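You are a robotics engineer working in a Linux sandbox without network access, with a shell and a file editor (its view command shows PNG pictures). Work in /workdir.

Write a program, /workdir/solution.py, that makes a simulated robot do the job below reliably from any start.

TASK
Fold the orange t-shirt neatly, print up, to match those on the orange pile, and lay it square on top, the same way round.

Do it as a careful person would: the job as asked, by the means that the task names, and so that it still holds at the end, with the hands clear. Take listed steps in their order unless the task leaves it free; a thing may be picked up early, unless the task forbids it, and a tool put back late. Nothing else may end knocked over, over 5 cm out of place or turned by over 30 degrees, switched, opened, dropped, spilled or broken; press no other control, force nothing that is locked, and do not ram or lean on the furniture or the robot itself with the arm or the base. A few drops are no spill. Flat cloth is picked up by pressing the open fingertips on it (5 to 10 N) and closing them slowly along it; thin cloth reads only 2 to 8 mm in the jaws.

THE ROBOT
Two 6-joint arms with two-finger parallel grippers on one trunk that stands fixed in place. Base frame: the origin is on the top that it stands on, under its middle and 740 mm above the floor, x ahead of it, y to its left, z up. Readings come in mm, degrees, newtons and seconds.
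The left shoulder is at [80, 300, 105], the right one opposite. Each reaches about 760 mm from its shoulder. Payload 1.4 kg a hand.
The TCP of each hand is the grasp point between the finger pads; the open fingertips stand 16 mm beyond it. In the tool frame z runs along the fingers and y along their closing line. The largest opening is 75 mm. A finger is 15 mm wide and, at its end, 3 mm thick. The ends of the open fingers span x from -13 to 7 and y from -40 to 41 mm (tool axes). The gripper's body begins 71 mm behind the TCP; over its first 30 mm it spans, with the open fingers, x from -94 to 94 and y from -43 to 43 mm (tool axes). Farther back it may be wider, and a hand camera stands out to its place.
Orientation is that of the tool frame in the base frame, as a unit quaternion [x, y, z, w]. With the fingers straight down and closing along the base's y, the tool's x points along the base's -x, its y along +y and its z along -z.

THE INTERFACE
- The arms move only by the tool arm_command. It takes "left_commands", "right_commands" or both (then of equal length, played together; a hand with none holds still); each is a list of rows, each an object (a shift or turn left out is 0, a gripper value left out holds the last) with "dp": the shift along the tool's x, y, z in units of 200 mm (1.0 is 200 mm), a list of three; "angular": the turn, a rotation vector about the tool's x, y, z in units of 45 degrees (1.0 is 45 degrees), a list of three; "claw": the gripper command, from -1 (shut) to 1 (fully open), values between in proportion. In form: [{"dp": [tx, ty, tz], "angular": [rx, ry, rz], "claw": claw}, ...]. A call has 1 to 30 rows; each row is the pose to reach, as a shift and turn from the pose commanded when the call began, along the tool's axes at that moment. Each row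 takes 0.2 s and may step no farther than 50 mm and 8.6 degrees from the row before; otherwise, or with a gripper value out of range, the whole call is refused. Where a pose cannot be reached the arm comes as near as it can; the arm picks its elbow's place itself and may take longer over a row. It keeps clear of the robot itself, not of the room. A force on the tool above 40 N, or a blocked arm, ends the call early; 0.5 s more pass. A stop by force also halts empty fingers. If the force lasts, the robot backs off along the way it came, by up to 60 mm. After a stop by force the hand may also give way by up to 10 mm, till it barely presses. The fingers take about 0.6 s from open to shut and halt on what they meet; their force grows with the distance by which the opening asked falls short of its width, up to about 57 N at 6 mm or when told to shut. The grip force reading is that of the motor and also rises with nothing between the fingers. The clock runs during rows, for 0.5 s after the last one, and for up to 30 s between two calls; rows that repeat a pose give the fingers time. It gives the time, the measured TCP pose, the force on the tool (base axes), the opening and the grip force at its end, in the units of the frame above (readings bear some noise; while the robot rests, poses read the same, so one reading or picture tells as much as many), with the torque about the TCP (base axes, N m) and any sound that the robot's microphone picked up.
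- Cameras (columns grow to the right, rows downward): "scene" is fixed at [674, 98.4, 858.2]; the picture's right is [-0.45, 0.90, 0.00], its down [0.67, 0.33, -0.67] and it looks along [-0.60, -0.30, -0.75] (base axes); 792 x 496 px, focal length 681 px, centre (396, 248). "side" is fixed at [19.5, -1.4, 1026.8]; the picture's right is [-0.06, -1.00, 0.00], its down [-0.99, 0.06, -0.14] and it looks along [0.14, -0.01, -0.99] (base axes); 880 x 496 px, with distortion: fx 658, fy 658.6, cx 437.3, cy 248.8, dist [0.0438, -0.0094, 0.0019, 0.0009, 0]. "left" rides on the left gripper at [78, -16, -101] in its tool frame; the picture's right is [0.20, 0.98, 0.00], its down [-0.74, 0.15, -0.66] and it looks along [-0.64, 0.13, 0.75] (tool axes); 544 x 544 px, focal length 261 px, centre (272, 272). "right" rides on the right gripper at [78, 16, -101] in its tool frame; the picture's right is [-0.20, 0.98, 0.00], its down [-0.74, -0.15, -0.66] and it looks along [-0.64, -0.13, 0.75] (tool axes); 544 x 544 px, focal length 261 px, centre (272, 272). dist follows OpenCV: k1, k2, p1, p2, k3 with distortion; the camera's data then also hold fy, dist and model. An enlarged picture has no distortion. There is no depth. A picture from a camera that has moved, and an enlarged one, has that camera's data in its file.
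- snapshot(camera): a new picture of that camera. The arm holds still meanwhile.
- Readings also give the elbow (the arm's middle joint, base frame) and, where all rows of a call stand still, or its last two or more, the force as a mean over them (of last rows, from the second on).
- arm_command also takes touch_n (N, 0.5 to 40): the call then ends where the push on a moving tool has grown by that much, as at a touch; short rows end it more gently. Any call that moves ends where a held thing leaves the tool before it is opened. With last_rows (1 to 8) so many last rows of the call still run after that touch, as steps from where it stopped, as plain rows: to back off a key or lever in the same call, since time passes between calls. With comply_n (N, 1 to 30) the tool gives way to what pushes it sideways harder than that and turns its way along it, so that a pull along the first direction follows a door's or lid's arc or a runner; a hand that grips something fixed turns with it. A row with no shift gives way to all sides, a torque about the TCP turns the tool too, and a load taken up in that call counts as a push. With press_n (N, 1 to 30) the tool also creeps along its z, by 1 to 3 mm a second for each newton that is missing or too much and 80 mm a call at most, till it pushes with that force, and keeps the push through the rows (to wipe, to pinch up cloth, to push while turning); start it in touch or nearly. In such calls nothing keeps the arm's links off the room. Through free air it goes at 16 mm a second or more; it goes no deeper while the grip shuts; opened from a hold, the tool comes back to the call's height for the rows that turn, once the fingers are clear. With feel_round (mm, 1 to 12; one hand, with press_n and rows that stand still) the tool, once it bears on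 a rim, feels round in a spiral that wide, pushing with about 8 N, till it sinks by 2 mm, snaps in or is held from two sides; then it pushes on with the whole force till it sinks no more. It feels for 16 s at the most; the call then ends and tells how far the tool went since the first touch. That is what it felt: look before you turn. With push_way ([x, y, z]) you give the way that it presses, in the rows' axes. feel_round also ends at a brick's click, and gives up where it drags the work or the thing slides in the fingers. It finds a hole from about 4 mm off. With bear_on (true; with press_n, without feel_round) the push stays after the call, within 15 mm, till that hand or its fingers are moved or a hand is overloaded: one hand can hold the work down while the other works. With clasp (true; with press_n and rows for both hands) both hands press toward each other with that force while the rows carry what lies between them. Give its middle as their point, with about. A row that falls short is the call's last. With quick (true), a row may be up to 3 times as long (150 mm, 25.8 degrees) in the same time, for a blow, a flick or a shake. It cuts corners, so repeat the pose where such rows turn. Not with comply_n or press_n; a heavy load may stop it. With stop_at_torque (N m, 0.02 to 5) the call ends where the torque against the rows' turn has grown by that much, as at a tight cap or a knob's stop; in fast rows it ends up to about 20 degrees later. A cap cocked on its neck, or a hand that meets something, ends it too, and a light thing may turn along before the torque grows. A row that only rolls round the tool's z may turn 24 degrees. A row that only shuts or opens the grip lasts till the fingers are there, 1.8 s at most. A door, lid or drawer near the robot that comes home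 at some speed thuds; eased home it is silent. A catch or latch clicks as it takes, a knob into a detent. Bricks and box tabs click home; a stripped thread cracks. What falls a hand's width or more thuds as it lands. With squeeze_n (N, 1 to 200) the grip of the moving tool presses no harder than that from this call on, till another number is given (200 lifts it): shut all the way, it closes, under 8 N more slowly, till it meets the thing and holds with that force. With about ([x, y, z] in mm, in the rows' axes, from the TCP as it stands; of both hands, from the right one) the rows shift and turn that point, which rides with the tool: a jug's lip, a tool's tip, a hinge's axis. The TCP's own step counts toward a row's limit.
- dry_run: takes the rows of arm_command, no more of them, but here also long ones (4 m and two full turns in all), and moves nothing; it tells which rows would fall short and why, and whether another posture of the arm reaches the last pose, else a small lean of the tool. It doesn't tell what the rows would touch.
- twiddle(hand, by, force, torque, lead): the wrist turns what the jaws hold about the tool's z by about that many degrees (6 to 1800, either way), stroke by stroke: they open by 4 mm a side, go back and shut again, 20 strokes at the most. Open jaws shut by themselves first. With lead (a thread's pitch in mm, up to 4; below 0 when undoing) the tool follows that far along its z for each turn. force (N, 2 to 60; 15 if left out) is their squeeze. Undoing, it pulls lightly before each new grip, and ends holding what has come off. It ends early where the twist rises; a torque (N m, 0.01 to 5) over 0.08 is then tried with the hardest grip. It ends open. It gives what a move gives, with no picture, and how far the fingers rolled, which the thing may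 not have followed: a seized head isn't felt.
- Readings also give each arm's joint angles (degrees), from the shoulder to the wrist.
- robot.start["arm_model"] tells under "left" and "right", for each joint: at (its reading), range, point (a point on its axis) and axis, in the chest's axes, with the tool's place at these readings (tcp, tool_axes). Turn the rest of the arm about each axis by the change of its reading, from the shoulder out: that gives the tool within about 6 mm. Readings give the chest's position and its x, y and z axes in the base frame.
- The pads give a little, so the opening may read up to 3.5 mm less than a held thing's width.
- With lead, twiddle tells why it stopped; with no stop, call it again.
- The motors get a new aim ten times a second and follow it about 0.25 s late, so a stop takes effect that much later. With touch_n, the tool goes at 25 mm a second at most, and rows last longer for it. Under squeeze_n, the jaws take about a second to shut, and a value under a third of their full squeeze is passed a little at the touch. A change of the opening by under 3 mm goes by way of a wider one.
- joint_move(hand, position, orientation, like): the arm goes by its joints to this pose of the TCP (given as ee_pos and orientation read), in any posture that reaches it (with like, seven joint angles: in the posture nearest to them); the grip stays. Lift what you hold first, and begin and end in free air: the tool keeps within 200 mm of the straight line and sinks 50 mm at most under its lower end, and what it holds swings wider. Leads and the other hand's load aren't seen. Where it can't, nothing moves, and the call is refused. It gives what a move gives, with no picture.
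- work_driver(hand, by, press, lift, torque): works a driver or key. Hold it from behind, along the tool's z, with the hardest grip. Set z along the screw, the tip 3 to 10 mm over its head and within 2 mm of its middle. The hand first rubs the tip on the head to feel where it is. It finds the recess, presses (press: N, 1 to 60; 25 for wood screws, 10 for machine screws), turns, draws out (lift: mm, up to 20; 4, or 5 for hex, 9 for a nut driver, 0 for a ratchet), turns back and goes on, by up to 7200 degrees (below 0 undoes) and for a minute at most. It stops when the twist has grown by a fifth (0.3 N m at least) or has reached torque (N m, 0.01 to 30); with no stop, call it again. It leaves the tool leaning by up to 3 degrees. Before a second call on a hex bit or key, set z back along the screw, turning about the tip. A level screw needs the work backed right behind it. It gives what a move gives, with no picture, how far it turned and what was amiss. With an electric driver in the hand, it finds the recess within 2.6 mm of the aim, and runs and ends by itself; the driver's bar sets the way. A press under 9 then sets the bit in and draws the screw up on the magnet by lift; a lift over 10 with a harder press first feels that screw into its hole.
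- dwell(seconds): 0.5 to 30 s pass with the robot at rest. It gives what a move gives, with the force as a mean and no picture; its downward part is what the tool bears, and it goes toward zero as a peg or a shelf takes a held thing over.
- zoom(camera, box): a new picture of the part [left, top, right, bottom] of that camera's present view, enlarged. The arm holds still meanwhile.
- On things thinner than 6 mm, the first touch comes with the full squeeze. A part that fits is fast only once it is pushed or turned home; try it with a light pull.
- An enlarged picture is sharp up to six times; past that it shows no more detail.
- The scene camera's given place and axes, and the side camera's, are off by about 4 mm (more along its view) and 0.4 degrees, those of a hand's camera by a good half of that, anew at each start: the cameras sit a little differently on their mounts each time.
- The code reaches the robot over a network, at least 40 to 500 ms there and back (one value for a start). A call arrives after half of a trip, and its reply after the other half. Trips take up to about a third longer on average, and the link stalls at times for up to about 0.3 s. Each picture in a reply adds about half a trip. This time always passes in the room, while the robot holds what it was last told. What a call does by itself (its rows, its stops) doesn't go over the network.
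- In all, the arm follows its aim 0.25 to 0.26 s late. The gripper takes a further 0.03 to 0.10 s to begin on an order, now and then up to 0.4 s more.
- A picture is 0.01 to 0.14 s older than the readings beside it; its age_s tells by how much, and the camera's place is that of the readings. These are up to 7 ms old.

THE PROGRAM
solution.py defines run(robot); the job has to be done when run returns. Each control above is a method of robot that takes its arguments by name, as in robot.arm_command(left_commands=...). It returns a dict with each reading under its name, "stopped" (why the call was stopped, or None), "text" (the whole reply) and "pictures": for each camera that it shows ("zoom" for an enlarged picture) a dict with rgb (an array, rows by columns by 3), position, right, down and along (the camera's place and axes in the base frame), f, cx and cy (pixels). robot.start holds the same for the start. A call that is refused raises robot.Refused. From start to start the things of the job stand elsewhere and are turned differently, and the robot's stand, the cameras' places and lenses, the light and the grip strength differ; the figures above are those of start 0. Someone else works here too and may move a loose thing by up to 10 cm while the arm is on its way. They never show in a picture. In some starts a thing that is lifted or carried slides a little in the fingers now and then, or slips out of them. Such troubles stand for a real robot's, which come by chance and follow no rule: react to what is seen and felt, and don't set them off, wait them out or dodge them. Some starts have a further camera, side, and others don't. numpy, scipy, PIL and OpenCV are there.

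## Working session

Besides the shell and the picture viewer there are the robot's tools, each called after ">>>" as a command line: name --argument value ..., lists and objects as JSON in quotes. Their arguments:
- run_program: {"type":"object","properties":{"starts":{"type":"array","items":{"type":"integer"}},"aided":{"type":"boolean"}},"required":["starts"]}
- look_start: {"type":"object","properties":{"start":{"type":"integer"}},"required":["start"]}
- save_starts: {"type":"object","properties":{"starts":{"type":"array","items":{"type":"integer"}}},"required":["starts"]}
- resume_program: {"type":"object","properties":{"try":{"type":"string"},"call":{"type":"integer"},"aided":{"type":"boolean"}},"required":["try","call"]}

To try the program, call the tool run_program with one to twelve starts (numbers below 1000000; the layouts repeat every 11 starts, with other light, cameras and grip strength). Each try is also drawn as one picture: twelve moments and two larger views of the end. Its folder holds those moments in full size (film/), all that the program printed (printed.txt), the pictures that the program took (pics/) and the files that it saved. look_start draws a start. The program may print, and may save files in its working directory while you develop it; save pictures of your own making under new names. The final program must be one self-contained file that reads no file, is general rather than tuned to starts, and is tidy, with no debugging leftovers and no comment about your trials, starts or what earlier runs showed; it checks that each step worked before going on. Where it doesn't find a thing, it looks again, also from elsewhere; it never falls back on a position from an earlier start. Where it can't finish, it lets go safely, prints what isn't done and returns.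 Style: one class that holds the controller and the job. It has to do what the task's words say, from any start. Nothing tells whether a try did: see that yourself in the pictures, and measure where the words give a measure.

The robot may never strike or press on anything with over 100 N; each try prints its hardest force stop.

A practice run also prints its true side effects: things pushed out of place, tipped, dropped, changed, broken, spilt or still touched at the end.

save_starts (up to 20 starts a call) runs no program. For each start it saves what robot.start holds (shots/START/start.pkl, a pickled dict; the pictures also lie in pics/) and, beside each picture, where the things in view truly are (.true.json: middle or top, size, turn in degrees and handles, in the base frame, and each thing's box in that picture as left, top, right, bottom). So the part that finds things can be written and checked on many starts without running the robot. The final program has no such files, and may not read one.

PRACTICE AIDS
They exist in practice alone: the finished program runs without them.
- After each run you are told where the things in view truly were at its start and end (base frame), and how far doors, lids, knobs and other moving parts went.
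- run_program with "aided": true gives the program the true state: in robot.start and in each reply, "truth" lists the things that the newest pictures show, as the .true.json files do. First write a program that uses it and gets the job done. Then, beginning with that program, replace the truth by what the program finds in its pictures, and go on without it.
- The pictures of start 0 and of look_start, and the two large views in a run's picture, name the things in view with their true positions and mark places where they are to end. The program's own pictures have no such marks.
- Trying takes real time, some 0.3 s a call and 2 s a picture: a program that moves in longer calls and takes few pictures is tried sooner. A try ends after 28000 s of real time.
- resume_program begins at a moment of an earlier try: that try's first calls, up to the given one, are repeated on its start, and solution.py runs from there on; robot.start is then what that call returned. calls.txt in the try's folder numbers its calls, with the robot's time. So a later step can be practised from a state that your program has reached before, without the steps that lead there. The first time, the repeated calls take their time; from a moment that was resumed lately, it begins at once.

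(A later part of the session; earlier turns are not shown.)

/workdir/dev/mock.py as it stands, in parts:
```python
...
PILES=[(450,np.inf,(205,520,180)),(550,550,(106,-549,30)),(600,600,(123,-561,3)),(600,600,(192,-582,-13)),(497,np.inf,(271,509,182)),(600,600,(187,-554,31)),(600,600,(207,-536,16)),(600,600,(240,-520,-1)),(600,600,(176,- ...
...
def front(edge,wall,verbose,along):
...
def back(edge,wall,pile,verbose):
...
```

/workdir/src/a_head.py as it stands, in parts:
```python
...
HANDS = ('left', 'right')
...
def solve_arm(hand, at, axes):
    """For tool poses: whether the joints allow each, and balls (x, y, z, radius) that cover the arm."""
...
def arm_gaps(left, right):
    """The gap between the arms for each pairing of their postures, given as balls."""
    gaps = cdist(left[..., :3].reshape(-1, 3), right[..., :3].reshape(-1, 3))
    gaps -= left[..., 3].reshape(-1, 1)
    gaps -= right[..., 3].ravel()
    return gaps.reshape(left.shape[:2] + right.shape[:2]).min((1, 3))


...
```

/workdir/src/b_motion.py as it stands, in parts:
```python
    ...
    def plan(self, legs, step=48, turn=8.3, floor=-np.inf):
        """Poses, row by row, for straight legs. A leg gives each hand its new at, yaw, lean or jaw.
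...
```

```bash
cd /workdir; time timeout 550 python3 dev/mock.py b 7 2>&1 | cut -c1-200 | grep -v -E "feel_table|swing |push [0-9]+ gap"
```

```text
== 0 (450, inf, (205, 520, 180))
True 1
  push 0 74 skew 0 lean 5 yaw 180 from [205. 520. 180.]
  push -82 135 skew 7 lean 5 yaw 90 from [279.9 520.  180. ]
  push -83 111 skew 7 lean 5 yaw 90 from [296.5 385.2 180. ]
   JOINT MOVE
   JOINT MOVE
  attempt 2 gap 496@2 low 63 bad [0, 2] ([355, 310, 359], 43) ([303, -297, 365], 43) 
   JOINT MOVE
   JOINT MOVE
  attempt 3 gap 473@3 low 63 bad [3, 0] ([248, 414, 359], 46) ([320, -345, 360], 43) 
  release 3 gap 473@0 low 63 bad [4, 0] ([248, 414, 359], 46) ([320, -345, 360], 43) 
  attempt 3 gap 469@1 low 63 bad [4, 0] ([248, 414, 359], 46) ([352, -439, 360], 44) 
   JOINT MOVE
   JOINT MOVE
ERR ing>", line 1290, in stack
  File "/workdir/dev/mock.py", line 77, in lay
    o=lp(begin,held,target,grips,again); P=np.r_[F.on_packet(target,(-84,0)),target[2]]+T['err']; T['top']=np.r_[F.in_packet(T['pile'],P[:2]),P[2]-T['pile'][2]]; return o
  File "<string>", line 1243, in lay_on_pile
  File "<string>", line 292, in release
  File "<string>", line 313, in recover
RuntimeError: an arm is stuck

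== 1 (550, 550, (106, -549, 30))
True 1
  push 29 159 skew 0 lean 5 yaw -149 from [ 106. -549.   30.]
  push 29 130 skew 0 lean 5 yaw -150 from [ 244.4 -469.1   30. ]
  push 105 81 skew -14 lean 5 yaw -60 from [ 357.6 -403.7   30. ]
   JOINT MOVE
   JOINT MOVE
  attempt 2 gap 496@2 low 63 bad [0, 2] ([320, 345, 360], 43) ([292, -386, 357], 43) 
  release 3 gap 496@0 low 63 bad [0, 4] ([320, 345, 360], 43) ([292, -386, 357], 43) 
  attempt 2 gap 496@0 low 63 bad [2, 3] ([297, 304, 379], 43) ([292, -386, 357], 43) 
   JOINT MOVE
   JOINT MOVE
  attempt 3 gap 494@3 low 63 bad [0, 2] ([320, 345, 360], 43) ([374, -261, 360], 43) 
  release 3 gap 494@0 low 63 bad [0, 4] ([320, 345, 360], 43) ([374, -261, 360], 43) 
  attempt 3 gap 494@0 low 63 bad [0, 4] ([369, 432, 360], 47) ([374, -261, 360], 43) 
   JOINT MOVE
   JOINT MOVE
ERR ing>", line 1290, in stack
  File "/workdir/dev/mock.py", line 77, in lay
    o=lp(begin,held,target,grips,again); P=np.r_[F.on_packet(target,(-84,0)),target[2]]+T['err']; T['top']=np.r_[F.in_packet(T['pile'],P[:2]),P[2]-T['pile'][2]]; return o
  File "<string>", line 1243, in lay_on_pile
  File "<string>", line 292, in release
  File "<string>", line 313, in recover
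RuntimeError: an arm is stuck

== 2 (600, 600, (123, -561, 3))
True 1
  push 9 198 skew 6 lean 5 yaw -177 from [ 123. -561.    3.]
  push 86 133 skew -7 lean 0 yaw -87 from [ 318.1 -526.6    3. ]
  push 86 108 skew -7 lean 5 yaw -87 from [ 327.4 -393.7    3. ]
laid [ 11.8 -18.7   4. ] flask [-20.3 -18.8] over [[ -4.8  26.4]
 [ 18.9 -11.1]] 26.433661306857687
laid [10.2 12.4  2. ] flask [-22.   14.8] over [[-6.6 -8.7]
 [13.8 16. ]] 17.567359861762025
stack True
  push -108 155 skew -21 lean 5 yaw 93 from [ 335. -285.    3.]
  push -100 122 skew -13 lean 5 yaw 92 from [ 286.8 -433.2    3. ]
  push -177 140 skew 0 lean 0 yaw 2 from [ 263.4 -553.6    3. ]
back True [ 123. -561.    3.] 280.40000000000026
== 3 (600, 600, (192, -582, -13))
True 1
  push 62 169 skew -14 lean 5 yaw -103 from [ 192. -582.  -13.]
  push 63 138 skew -14 lean 5 yaw -102 from [ 268.7 -431.4  -13. ]
ERR ~^^^^^^^
  File "<string>", line 1290, in stack
  File "/workdir/dev/mock.py", line 77, in lay
    o=lp(begin,held,target,grips,again); P=np.r_[F.on_packet(target,(-84,0)),target[2]]+T['err']; T['top']=np.r_[F.in_packet(T['pile'],P[:2]),P[2]-T['pile'][2]]; return o
  File "<string>", line 1239, in lay_on_pile
  File "<string>", line 379, in keep_apart
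RuntimeError: the arms cannot pass each other

== 4 (497, inf, (271, 509, 182))
True 1
  push -81 130 skew 7 lean 5 yaw 91 from [271. 509. 182.]
  push -81 106 skew 7 lean 5 yaw 91 from [291.4 380.1 182. ]
   JOINT MOVE
   JOINT MOVE
  attempt 2 gap 496@2 low 63 bad [0, 2] ([355, 310, 359], 43) ([303, -298, 365], 43) 
   JOINT MOVE
   JOINT MOVE
  attempt 3 gap 472@3 low 63 bad [3, 0] ([248, 414, 360], 46) ([320, -345, 360], 43) 
  release 3 gap 472@0 low 63 bad [4, 0] ([248, 414, 360], 46) ([320, -345, 360], 43) 
  attempt 3 gap 469@1 low 63 bad [4, 0] ([248, 414, 360], 46) ([352, -439, 359], 44) 
   JOINT MOVE
   JOINT MOVE
ERR ing>", line 1290, in stack
  File "/workdir/dev/mock.py", line 77, in lay
    o=lp(begin,held,target,grips,again); P=np.r_[F.on_packet(target,(-84,0)),target[2]]+T['err']; T['top']=np.r_[F.in_packet(T['pile'],P[:2]),P[2]-T['pile'][2]]; return o
  File "<string>", line 1243, in lay_on_pile
  File "<string>", line 292, in release
  File "<string>", line 313, in recover
RuntimeError: an arm is stuck

== 5 (600, 600, (187, -554, 31))
True 1
  push 37 125 skew 6 lean 5 yaw -149 from [ 187. -554.   31.]
  push 37 103 skew 6 lean 5 yaw -148 from [ 286.3 -476.4   31. ]
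  push 114 79 skew -6 lean 0 yaw -59 from [ 367.5 -413.    31. ]
laid [  1.5 -22.6   4. ] flask [-30.6 -22.7] over [[  5.5  30.4]
 [  8.6 -15. ]] 30.388394462086836
laid [15.4 14.4  2. ] flask [-16.8  16.8] over [[-11.8 -10.6]
 [ 19.   18. ]] 18.976594911234542
stack True
  push -121 142 skew 28 lean 5 yaw 31 from [ 335. -340.   31.]
  push -127 118 skew 21 lean 5 yaw 30 from [ 261.4 -462.4   31. ]
back True [ 188.8 -555.4   31. ] 233.20000000000002
== 6 (600, 600, (207, -536, 16))
True 1
  push 29 192 skew 13 lean 5 yaw -164 from [ 207. -536.   16.]
  push 105 140 skew 0 lean 0 yaw -73 from [ 373.6 -439.8   16. ]
laid [  7.3 -21.2   4. ] flask [-24.9 -21.3] over [[ -0.3  28.9]
 [ 14.4 -13.5]] 28.89928535600984
laid [12.5 13.6  2. ] flask [-19.7  16.1] over [[-8.9 -9.9]
 [16.1 17.2]] 17.23500070982648
stack True
  push -102 211 skew -28 lean 5 yaw 106 from [ 335. -305.   16.]
  push -164 87 skew 0 lean -5 yaw 16 from [ 291.  -511.9   16. ]
back True [ 207. -536.   16.] 224.00000000000009
== 7 (600, 600, (240, -520, -1))
  make 7 gap 489@0 low 63 bad [0, 0] ([320, 345, 360], 43) ([320, -345, 359], 43) 
True 1
  push 68 139 skew -21 lean 5 yaw -91 from [ 240. -520.   -1.]
  push 68 114 skew -21 lean 5 yaw -91 from [ 292.2 -390.7   -1. ]
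  travel 23 gap 42@23 low 63 bad [0, 0] ([199, -86, 69], 34) ([365, -92, 69], 10) 
  pinch 14 gap 42@0 low 15 bad [0, 0] ([199, -86, 34], 34) ([365, -92, 34], 10) 
  pinch_any 5 gap 42@5 low 47 bad [0, 0] ([199, -86, 69], 34) ([365, -92, 69], 10) 
  pinch 14 gap 42@0 low 15 bad [0, 0] ([199, -86, 34], 34) ([365, -92, 34], 10) 
  pinch_any 5 gap 42@5 low 47 bad [0, 0] ([199, -86, 69], 34) ([365, -92, 69], 10) 
  pinch 14 gap 42@0 low 15 bad [0, 0] ([199, -86, 34], 34) ([365, -92, 34], 10) 
  pinch_any 5 gap 42@5 low 47 bad [0, 0] ([199, -86, 69], 34) ([365, -92, 69], 10) 
  pinch 14 gap 42@0 low 15 bad [0, 0] ([199, -86, 34], 34) ([365, -92, 34], 10) 
  lay_on_pile 30 gap 43@0 low 52 bad [0, 0] ([187, -97, 312], 43) ([266, -245, 312], 47) 
  lay_on_pile 8 gap 50@8 low 63 bad [0, 0] ([206, -189, 301], 60) ([197, -356, 304], 45) 
  follow 2 gap 50@0 low 63 bad [0, 0] ([206, -189, 276], 60) ([197, -356, 279], 45) 
  follow 2 gap 56@0 low 63 bad [0, 0] ([207, -189, 251], 60) ([197, -357, 255], 38) 
  follow 2 gap 61@0 low 63 bad [0, 0] ([247, -190, 225], 55) ([238, -360, 229], 30) 
  follow 3 gap 68@0 low 63 bad [0, 0] ([289, -191, 191], 50) ([281, -363, 194], 25) 
  follow 3 gap 81@0 low 63 bad [0, 0] ([331, -193, 154], 45) ([324, -365, 157], 22) 
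  follow 3 gap 82@0 low 63 bad [0, 0] ([373, -194, 112], 40) ([368, -366, 114], 21) 
  follow 3 gap 85@0 low 63 bad [0, 0] ([417, -195, 72], 41) ([414, -367, 74], 18) 
  follow 1 gap 88@1 low 63 bad [0, 0] ([416, -196, 72], 37) ([415, -367, 74], 16) 
  release 5 gap 88@0 low 63 bad [0, 0] ([416, -196, 128], 41) ([415, -367, 130], 16) 
  travel 26 gap 96@0 low 63 bad [0, 0] ([320, 345, 359], 43) ([320, -345, 360], 43) 
laid [ 13.1 -17.8   4. ] flask [-19.1 -17.9] over [[ -6.1  25.5]
 [ 20.2 -10.1]] 25.4751880056931
  travel 19 gap 96@19 low 63 bad [0, 0] ([416, -196, 127], 41) ([415, -367, 129], 16) 
  pinch 16 gap 88@16 low 43 bad [0, 0] ([416, -196, 75], 37) ([415, -367, 76], 16) 
  lay_on_pile 21 gap 57@21 low 63 bad [0, 0] ([206, -155, 302], 58) ([190, -322, 303], 48) 
  follow 2 gap 57@0 low 63 bad [0, 0] ([207, -155, 277], 58) ([190, -322, 278], 48) 
  follow 2 gap 60@0 low 63 bad [0, 0] ([208, -155, 252], 59) ([191, -323, 254], 42) 
  follow 2 gap 65@0 low 63 bad [0, 0] ([248, -158, 226], 54) ([232, -327, 228], 33) 
  follow 3 gap 69@3 low 63 bad [0, 0] ([290, -160, 191], 49) ([274, -330, 194], 28) 
  follow 3 gap 69@0 low 63 bad [0, 0] ([332, -163, 153], 49) ([317, -333, 156], 23) 
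  follow 3 gap 78@2 low 63 bad [0, 0] ([375, -166, 111], 44) ([361, -337, 114], 20) 
  follow 3 gap 78@1 low 63 bad [0, 0] ([419, -168, 71], 43) ([407, -339, 74], 16) 
  follow 1 gap 78@0 low 63 bad [0, 0] ([418, -169, 72], 38) ([408, -340, 74], 16) 
  release 5 gap 83@1 low 63 bad [0, 0] ([418, -169, 128], 42) ([408, -340, 130], 16) 
  travel 25 gap 91@0 low 63 bad [0, 0] ([320, 345, 360], 43) ([320, -345, 360], 43) 
laid [ 9.5 11.9  2. ] flask [-22.6  14.4] over [[-6.  -8.2]
 [13.2 15.5]] 18.079070242274867
stack True
  push -112 139 skew -21 lean 5 yaw 89 from [ 335. -285.   -1.]
  push -112 114 skew -21 lean 5 yaw 89 from [ 282.7 -414.2   -1. ]
back True [ 240. -520.   -1.] 219.00000000000003
== 8 (600, 600, (176, -505, 17))
True 1
  push 16 192 skew 0 lean 5 yaw -163 from [ 176. -505.   17.]
  push 100 145 skew -7 lean 0 yaw -72 from [ 360.3 -448.6   17. ]
laid [  6.9 -21.3   4. ] flask [-25.2 -21.4] over [[  0.1  29. ]
 [ 14.  -13.7]] 29.044935236215736
laid [12.6 13.7  2. ] flask [-19.5  16.1] over [[ -9.1 -10. ]
 [ 16.3  17.3]] 17.307559259298074
stack True
  push -100 163 skew -27 lean 5 yaw 107 from [ 335. -305.   17.]
  push -163 133 skew 0 lean -10 yaw 17 from [ 303.7 -466.    17. ]
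back True [ 176. -505.   17.] 229.60000000000002
== 9 (600, 600, (111, -567, -20))
True 1
  push -12 94 skew 7 lean 5 yaw -200 from [ 111. -567.  -20.]
  push 63 159 skew -7 lean 5 yaw -110 from [ 203.4 -588.3  -20. ]
  push 63 130 skew -7 lean 5 yaw -109 from [ 275.8 -446.2  -20. ]
ERR ~^^^^^^^
  File "<string>", line 1290, in stack
  File "/workdir/dev/mock.py", line 77, in lay
    o=lp(begin,held,target,grips,again); P=np.r_[F.on_packet(target,(-84,0)),target[2]]+T['err']; T['top']=np.r_[F.in_packet(T['pile'],P[:2]),P[2]-T['pile'][2]]; return o
  File "<string>", line 1239, in lay_on_pile
  File "<string>", line 379, in keep_apart
RuntimeError: the arms cannot pass each other

== 10 (600, 600, (180, -536, 30))
True 1
  push 36 125 skew 6 lean 5 yaw -150 from [ 180. -536.   30.]
  push 36 102 skew 6 lean 5 yaw -149 from [ 280.1 -460.5   30. ]
  push 113 69 skew -7 lean 5 yaw -60 from [ 362.1 -398.8   30. ]
laid [  1.9 -22.6   4. ] flask [-30.2 -22.7] over [[  5.1  30.3]
 [  9.  -15. ]] 30.33640961251922
laid [15.2 14.3  2. ] flask [-17.   16.8] over [[-11.6 -10.6]
 [ 18.8  17.9]] 18.77916235357776
stack True
  push -122 146 skew 28 lean 0 yaw 29 from [ 335. -335.   30.]
  push -136 109 skew 14 lean 5 yaw 30 from [ 257.5 -459.    30. ]
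back True [ 178.9 -534.9   30. ] 241.00000000000006
real	0m48.065s
user	0m46.225s
sys	0m1.791s
```

```bash
cd /workdir; cat > /tmp/t2.py <<'EOF'
import sys; sys.argv=['x','z']; sys.path.insert(0,'/workdir/dev')
import mock
from mock import *
np.set_printoptions(precision=1,suppress=True,legacy='1.25')
C=ShirtFolder
def fmt(g): return {h:(np.int_(v['at']).tolist(),int(v.get('yaw',0)),np.int_(v.get('lean',0)).tolist()) for h,v in g.items() if h in HANDS} if g else None
bp=C.best_pair
def best_pair(s,w,d=(0,)):
    o=bp(s,w,d)
    if len(d)>1 or not o[1]: print('   bp',round(float(o[0]),1),fmt(o[1]),[len(x) for x in w.values()])
    return o
C.best_pair=best_pair
def passable(s,*legs):
    try: path,_=s.plan(legs)
    except RuntimeError as e: print('   plan',e); return False
    rows=len(next(iter(path.values())))
    poses=([s.sent[h]]+path.get(h,[s.sent[h]]*rows) for h in HANDS)
    gaps=np.diag(arm_gaps(*(solve_arm(h,*(np.array([p[k] for p in r]) for k in (0,1)))[1] for h,r in zip(HANDS,poses))))
    ok=gaps.min()>min(gaps[0],gaps[-1],45)-12
    if not ok: print('   gaps',np.int_(gaps).tolist())
    return ok
C.passable=passable
if __name__=='__main__':
  try: front(600,600,False,0)
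  except Exception as e: print(e)
  for i in (0,1,3):
    print('==',i)
    try: back(*PILES[i],False)
    except Exception as e: print(e)
EOF
python3 /tmp/t2.py | cut -c1-250 | grep -v -E "push|JOINT|attempt|release"
```

```text
   bp 0.9 {'left': ([310, 290, 70], -90, [0, 0]), 'right': ([300, -150, 70], 89, [0, 0])} [212, 206]
lay False
   bp 4.2 {'left': ([530, 145, 70], -125, [11, 16]), 'right': ([526, -146, 70], -24, [27, -12])} [13, 13]
lay True
(array([569.9, -72.8, 171. ]), -2.6868459010426586, 2.4910564, 2.9093106)
   bp 6.0 {'right': ([532, 24, 70], 20, [32, 12])} [2]
[ 285.  -290.5   93. ] (array([ 286. , -290.9,   93. ]), -1.0271857252600334, 2.1273658, 2.7502007)
   bp 0.9 {'left': ([356, 165, 70], -86, [0, 0]), 'right': ([377, -243, 70], 93, [0, 0])} [288, 217]
   bp 1.1 {'left': ([438, 165, 70], 0, [5, 0]), 'right': ([506, -152, 70], 0, [25, 0])} [36, 112]
  travel 12 gap 178@2 low 63 bad [0, 1] ([320, 344, 359], 43) ([319, -344, 359], 43) 
   bp 8.2 {'left': ([195, 171, 70], -17, [33, -10]), 'right': ([360, 163, 70], 35, [28, 20])} [185, 5]
   gaps [507, 509, 488, 439, 386, 327, 262, 203, 148, 95, 52, 33, 6, 25, 47]
   gaps [507, 507, 510, 512, 499, 471, 440, 404, 390, 376, 374, 344, 312, 278, 240, 201, 164, 130, 102, 75, 42, 25, 47]
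   gaps [507, 510, 509, 474, 436, 394, 344, 296, 251, 210, 172, 140, 115, 131, 94, 68, 52, 15, -3, 3, 5, 22, 47]
the hem could not be pinched
== 0
True 1
   bp 6.3 {'left': ([329, -89, 70], -31, [12, -7]), 'right': ([170, -89, 70], 164, [24, -6])} [61, 224]
   gaps [507, 509, 512, 476, 440, 405, 370, 335, 301, 269, 229, 190, 153, 121, 97, 72, 58, 43, 26, 20, 24, 0, -13, 17, 49]
   gaps [507, 510, 511, 479, 443, 402, 352, 302, 257, 218, 184, 158, 171, 156, 141, 126, 113, 101, 86, 67, 52, 40, 34, 15, 2, 0, -2, -16, -16, -17, -14, -2, 3, -4, -14, 13, 49]
   plan the right hand cannot reach [262. -51. 255. 174.   1.   6.  28.]
   plan the right hand cannot reach [262. -51. 255. 174.   1.   6.  28.]
   plan the right hand cannot reach [262. -51. 255. 174.   1.   6.  28.]
an arm is stuck
== 1
True 1
   bp 6.6 {'left': ([180, -91, 70], -179, [20, 0]), 'right': ([345, -93, 70], -15, [-14, 4])} [176, 160]
   gaps [507, 509, 514, 486, 454, 421, 390, 359, 330, 298, 268, 239, 211, 173, 138, 104, 73, 49, 35, 32, 39, 35, 25, -5, -23, 8, 31]
   plan the left hand cannot reach [ 366.   46.  255. -162.   -1.   -8.   28.]
   plan the left hand cannot reach [ 366.   46.  255. -162.   -1.   -8.   28.]
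   plan the left hand cannot reach [ 366.   46.  255. -162.   -1.   -8.   28.]
an arm is stuck
== 3
True 1
   bp 7.2 {'left': ([199, -86, 70], -32, [29, -18]), 'right': ([365, -92, 70], -16, [-9, 2])} [175, 155]
   gaps [507, 510, 480, 424, 365, 299, 233, 166, 98, 34, 0, -2, 19, 42]
   bp inf None [53, 0]
the arms cannot pass each other
```

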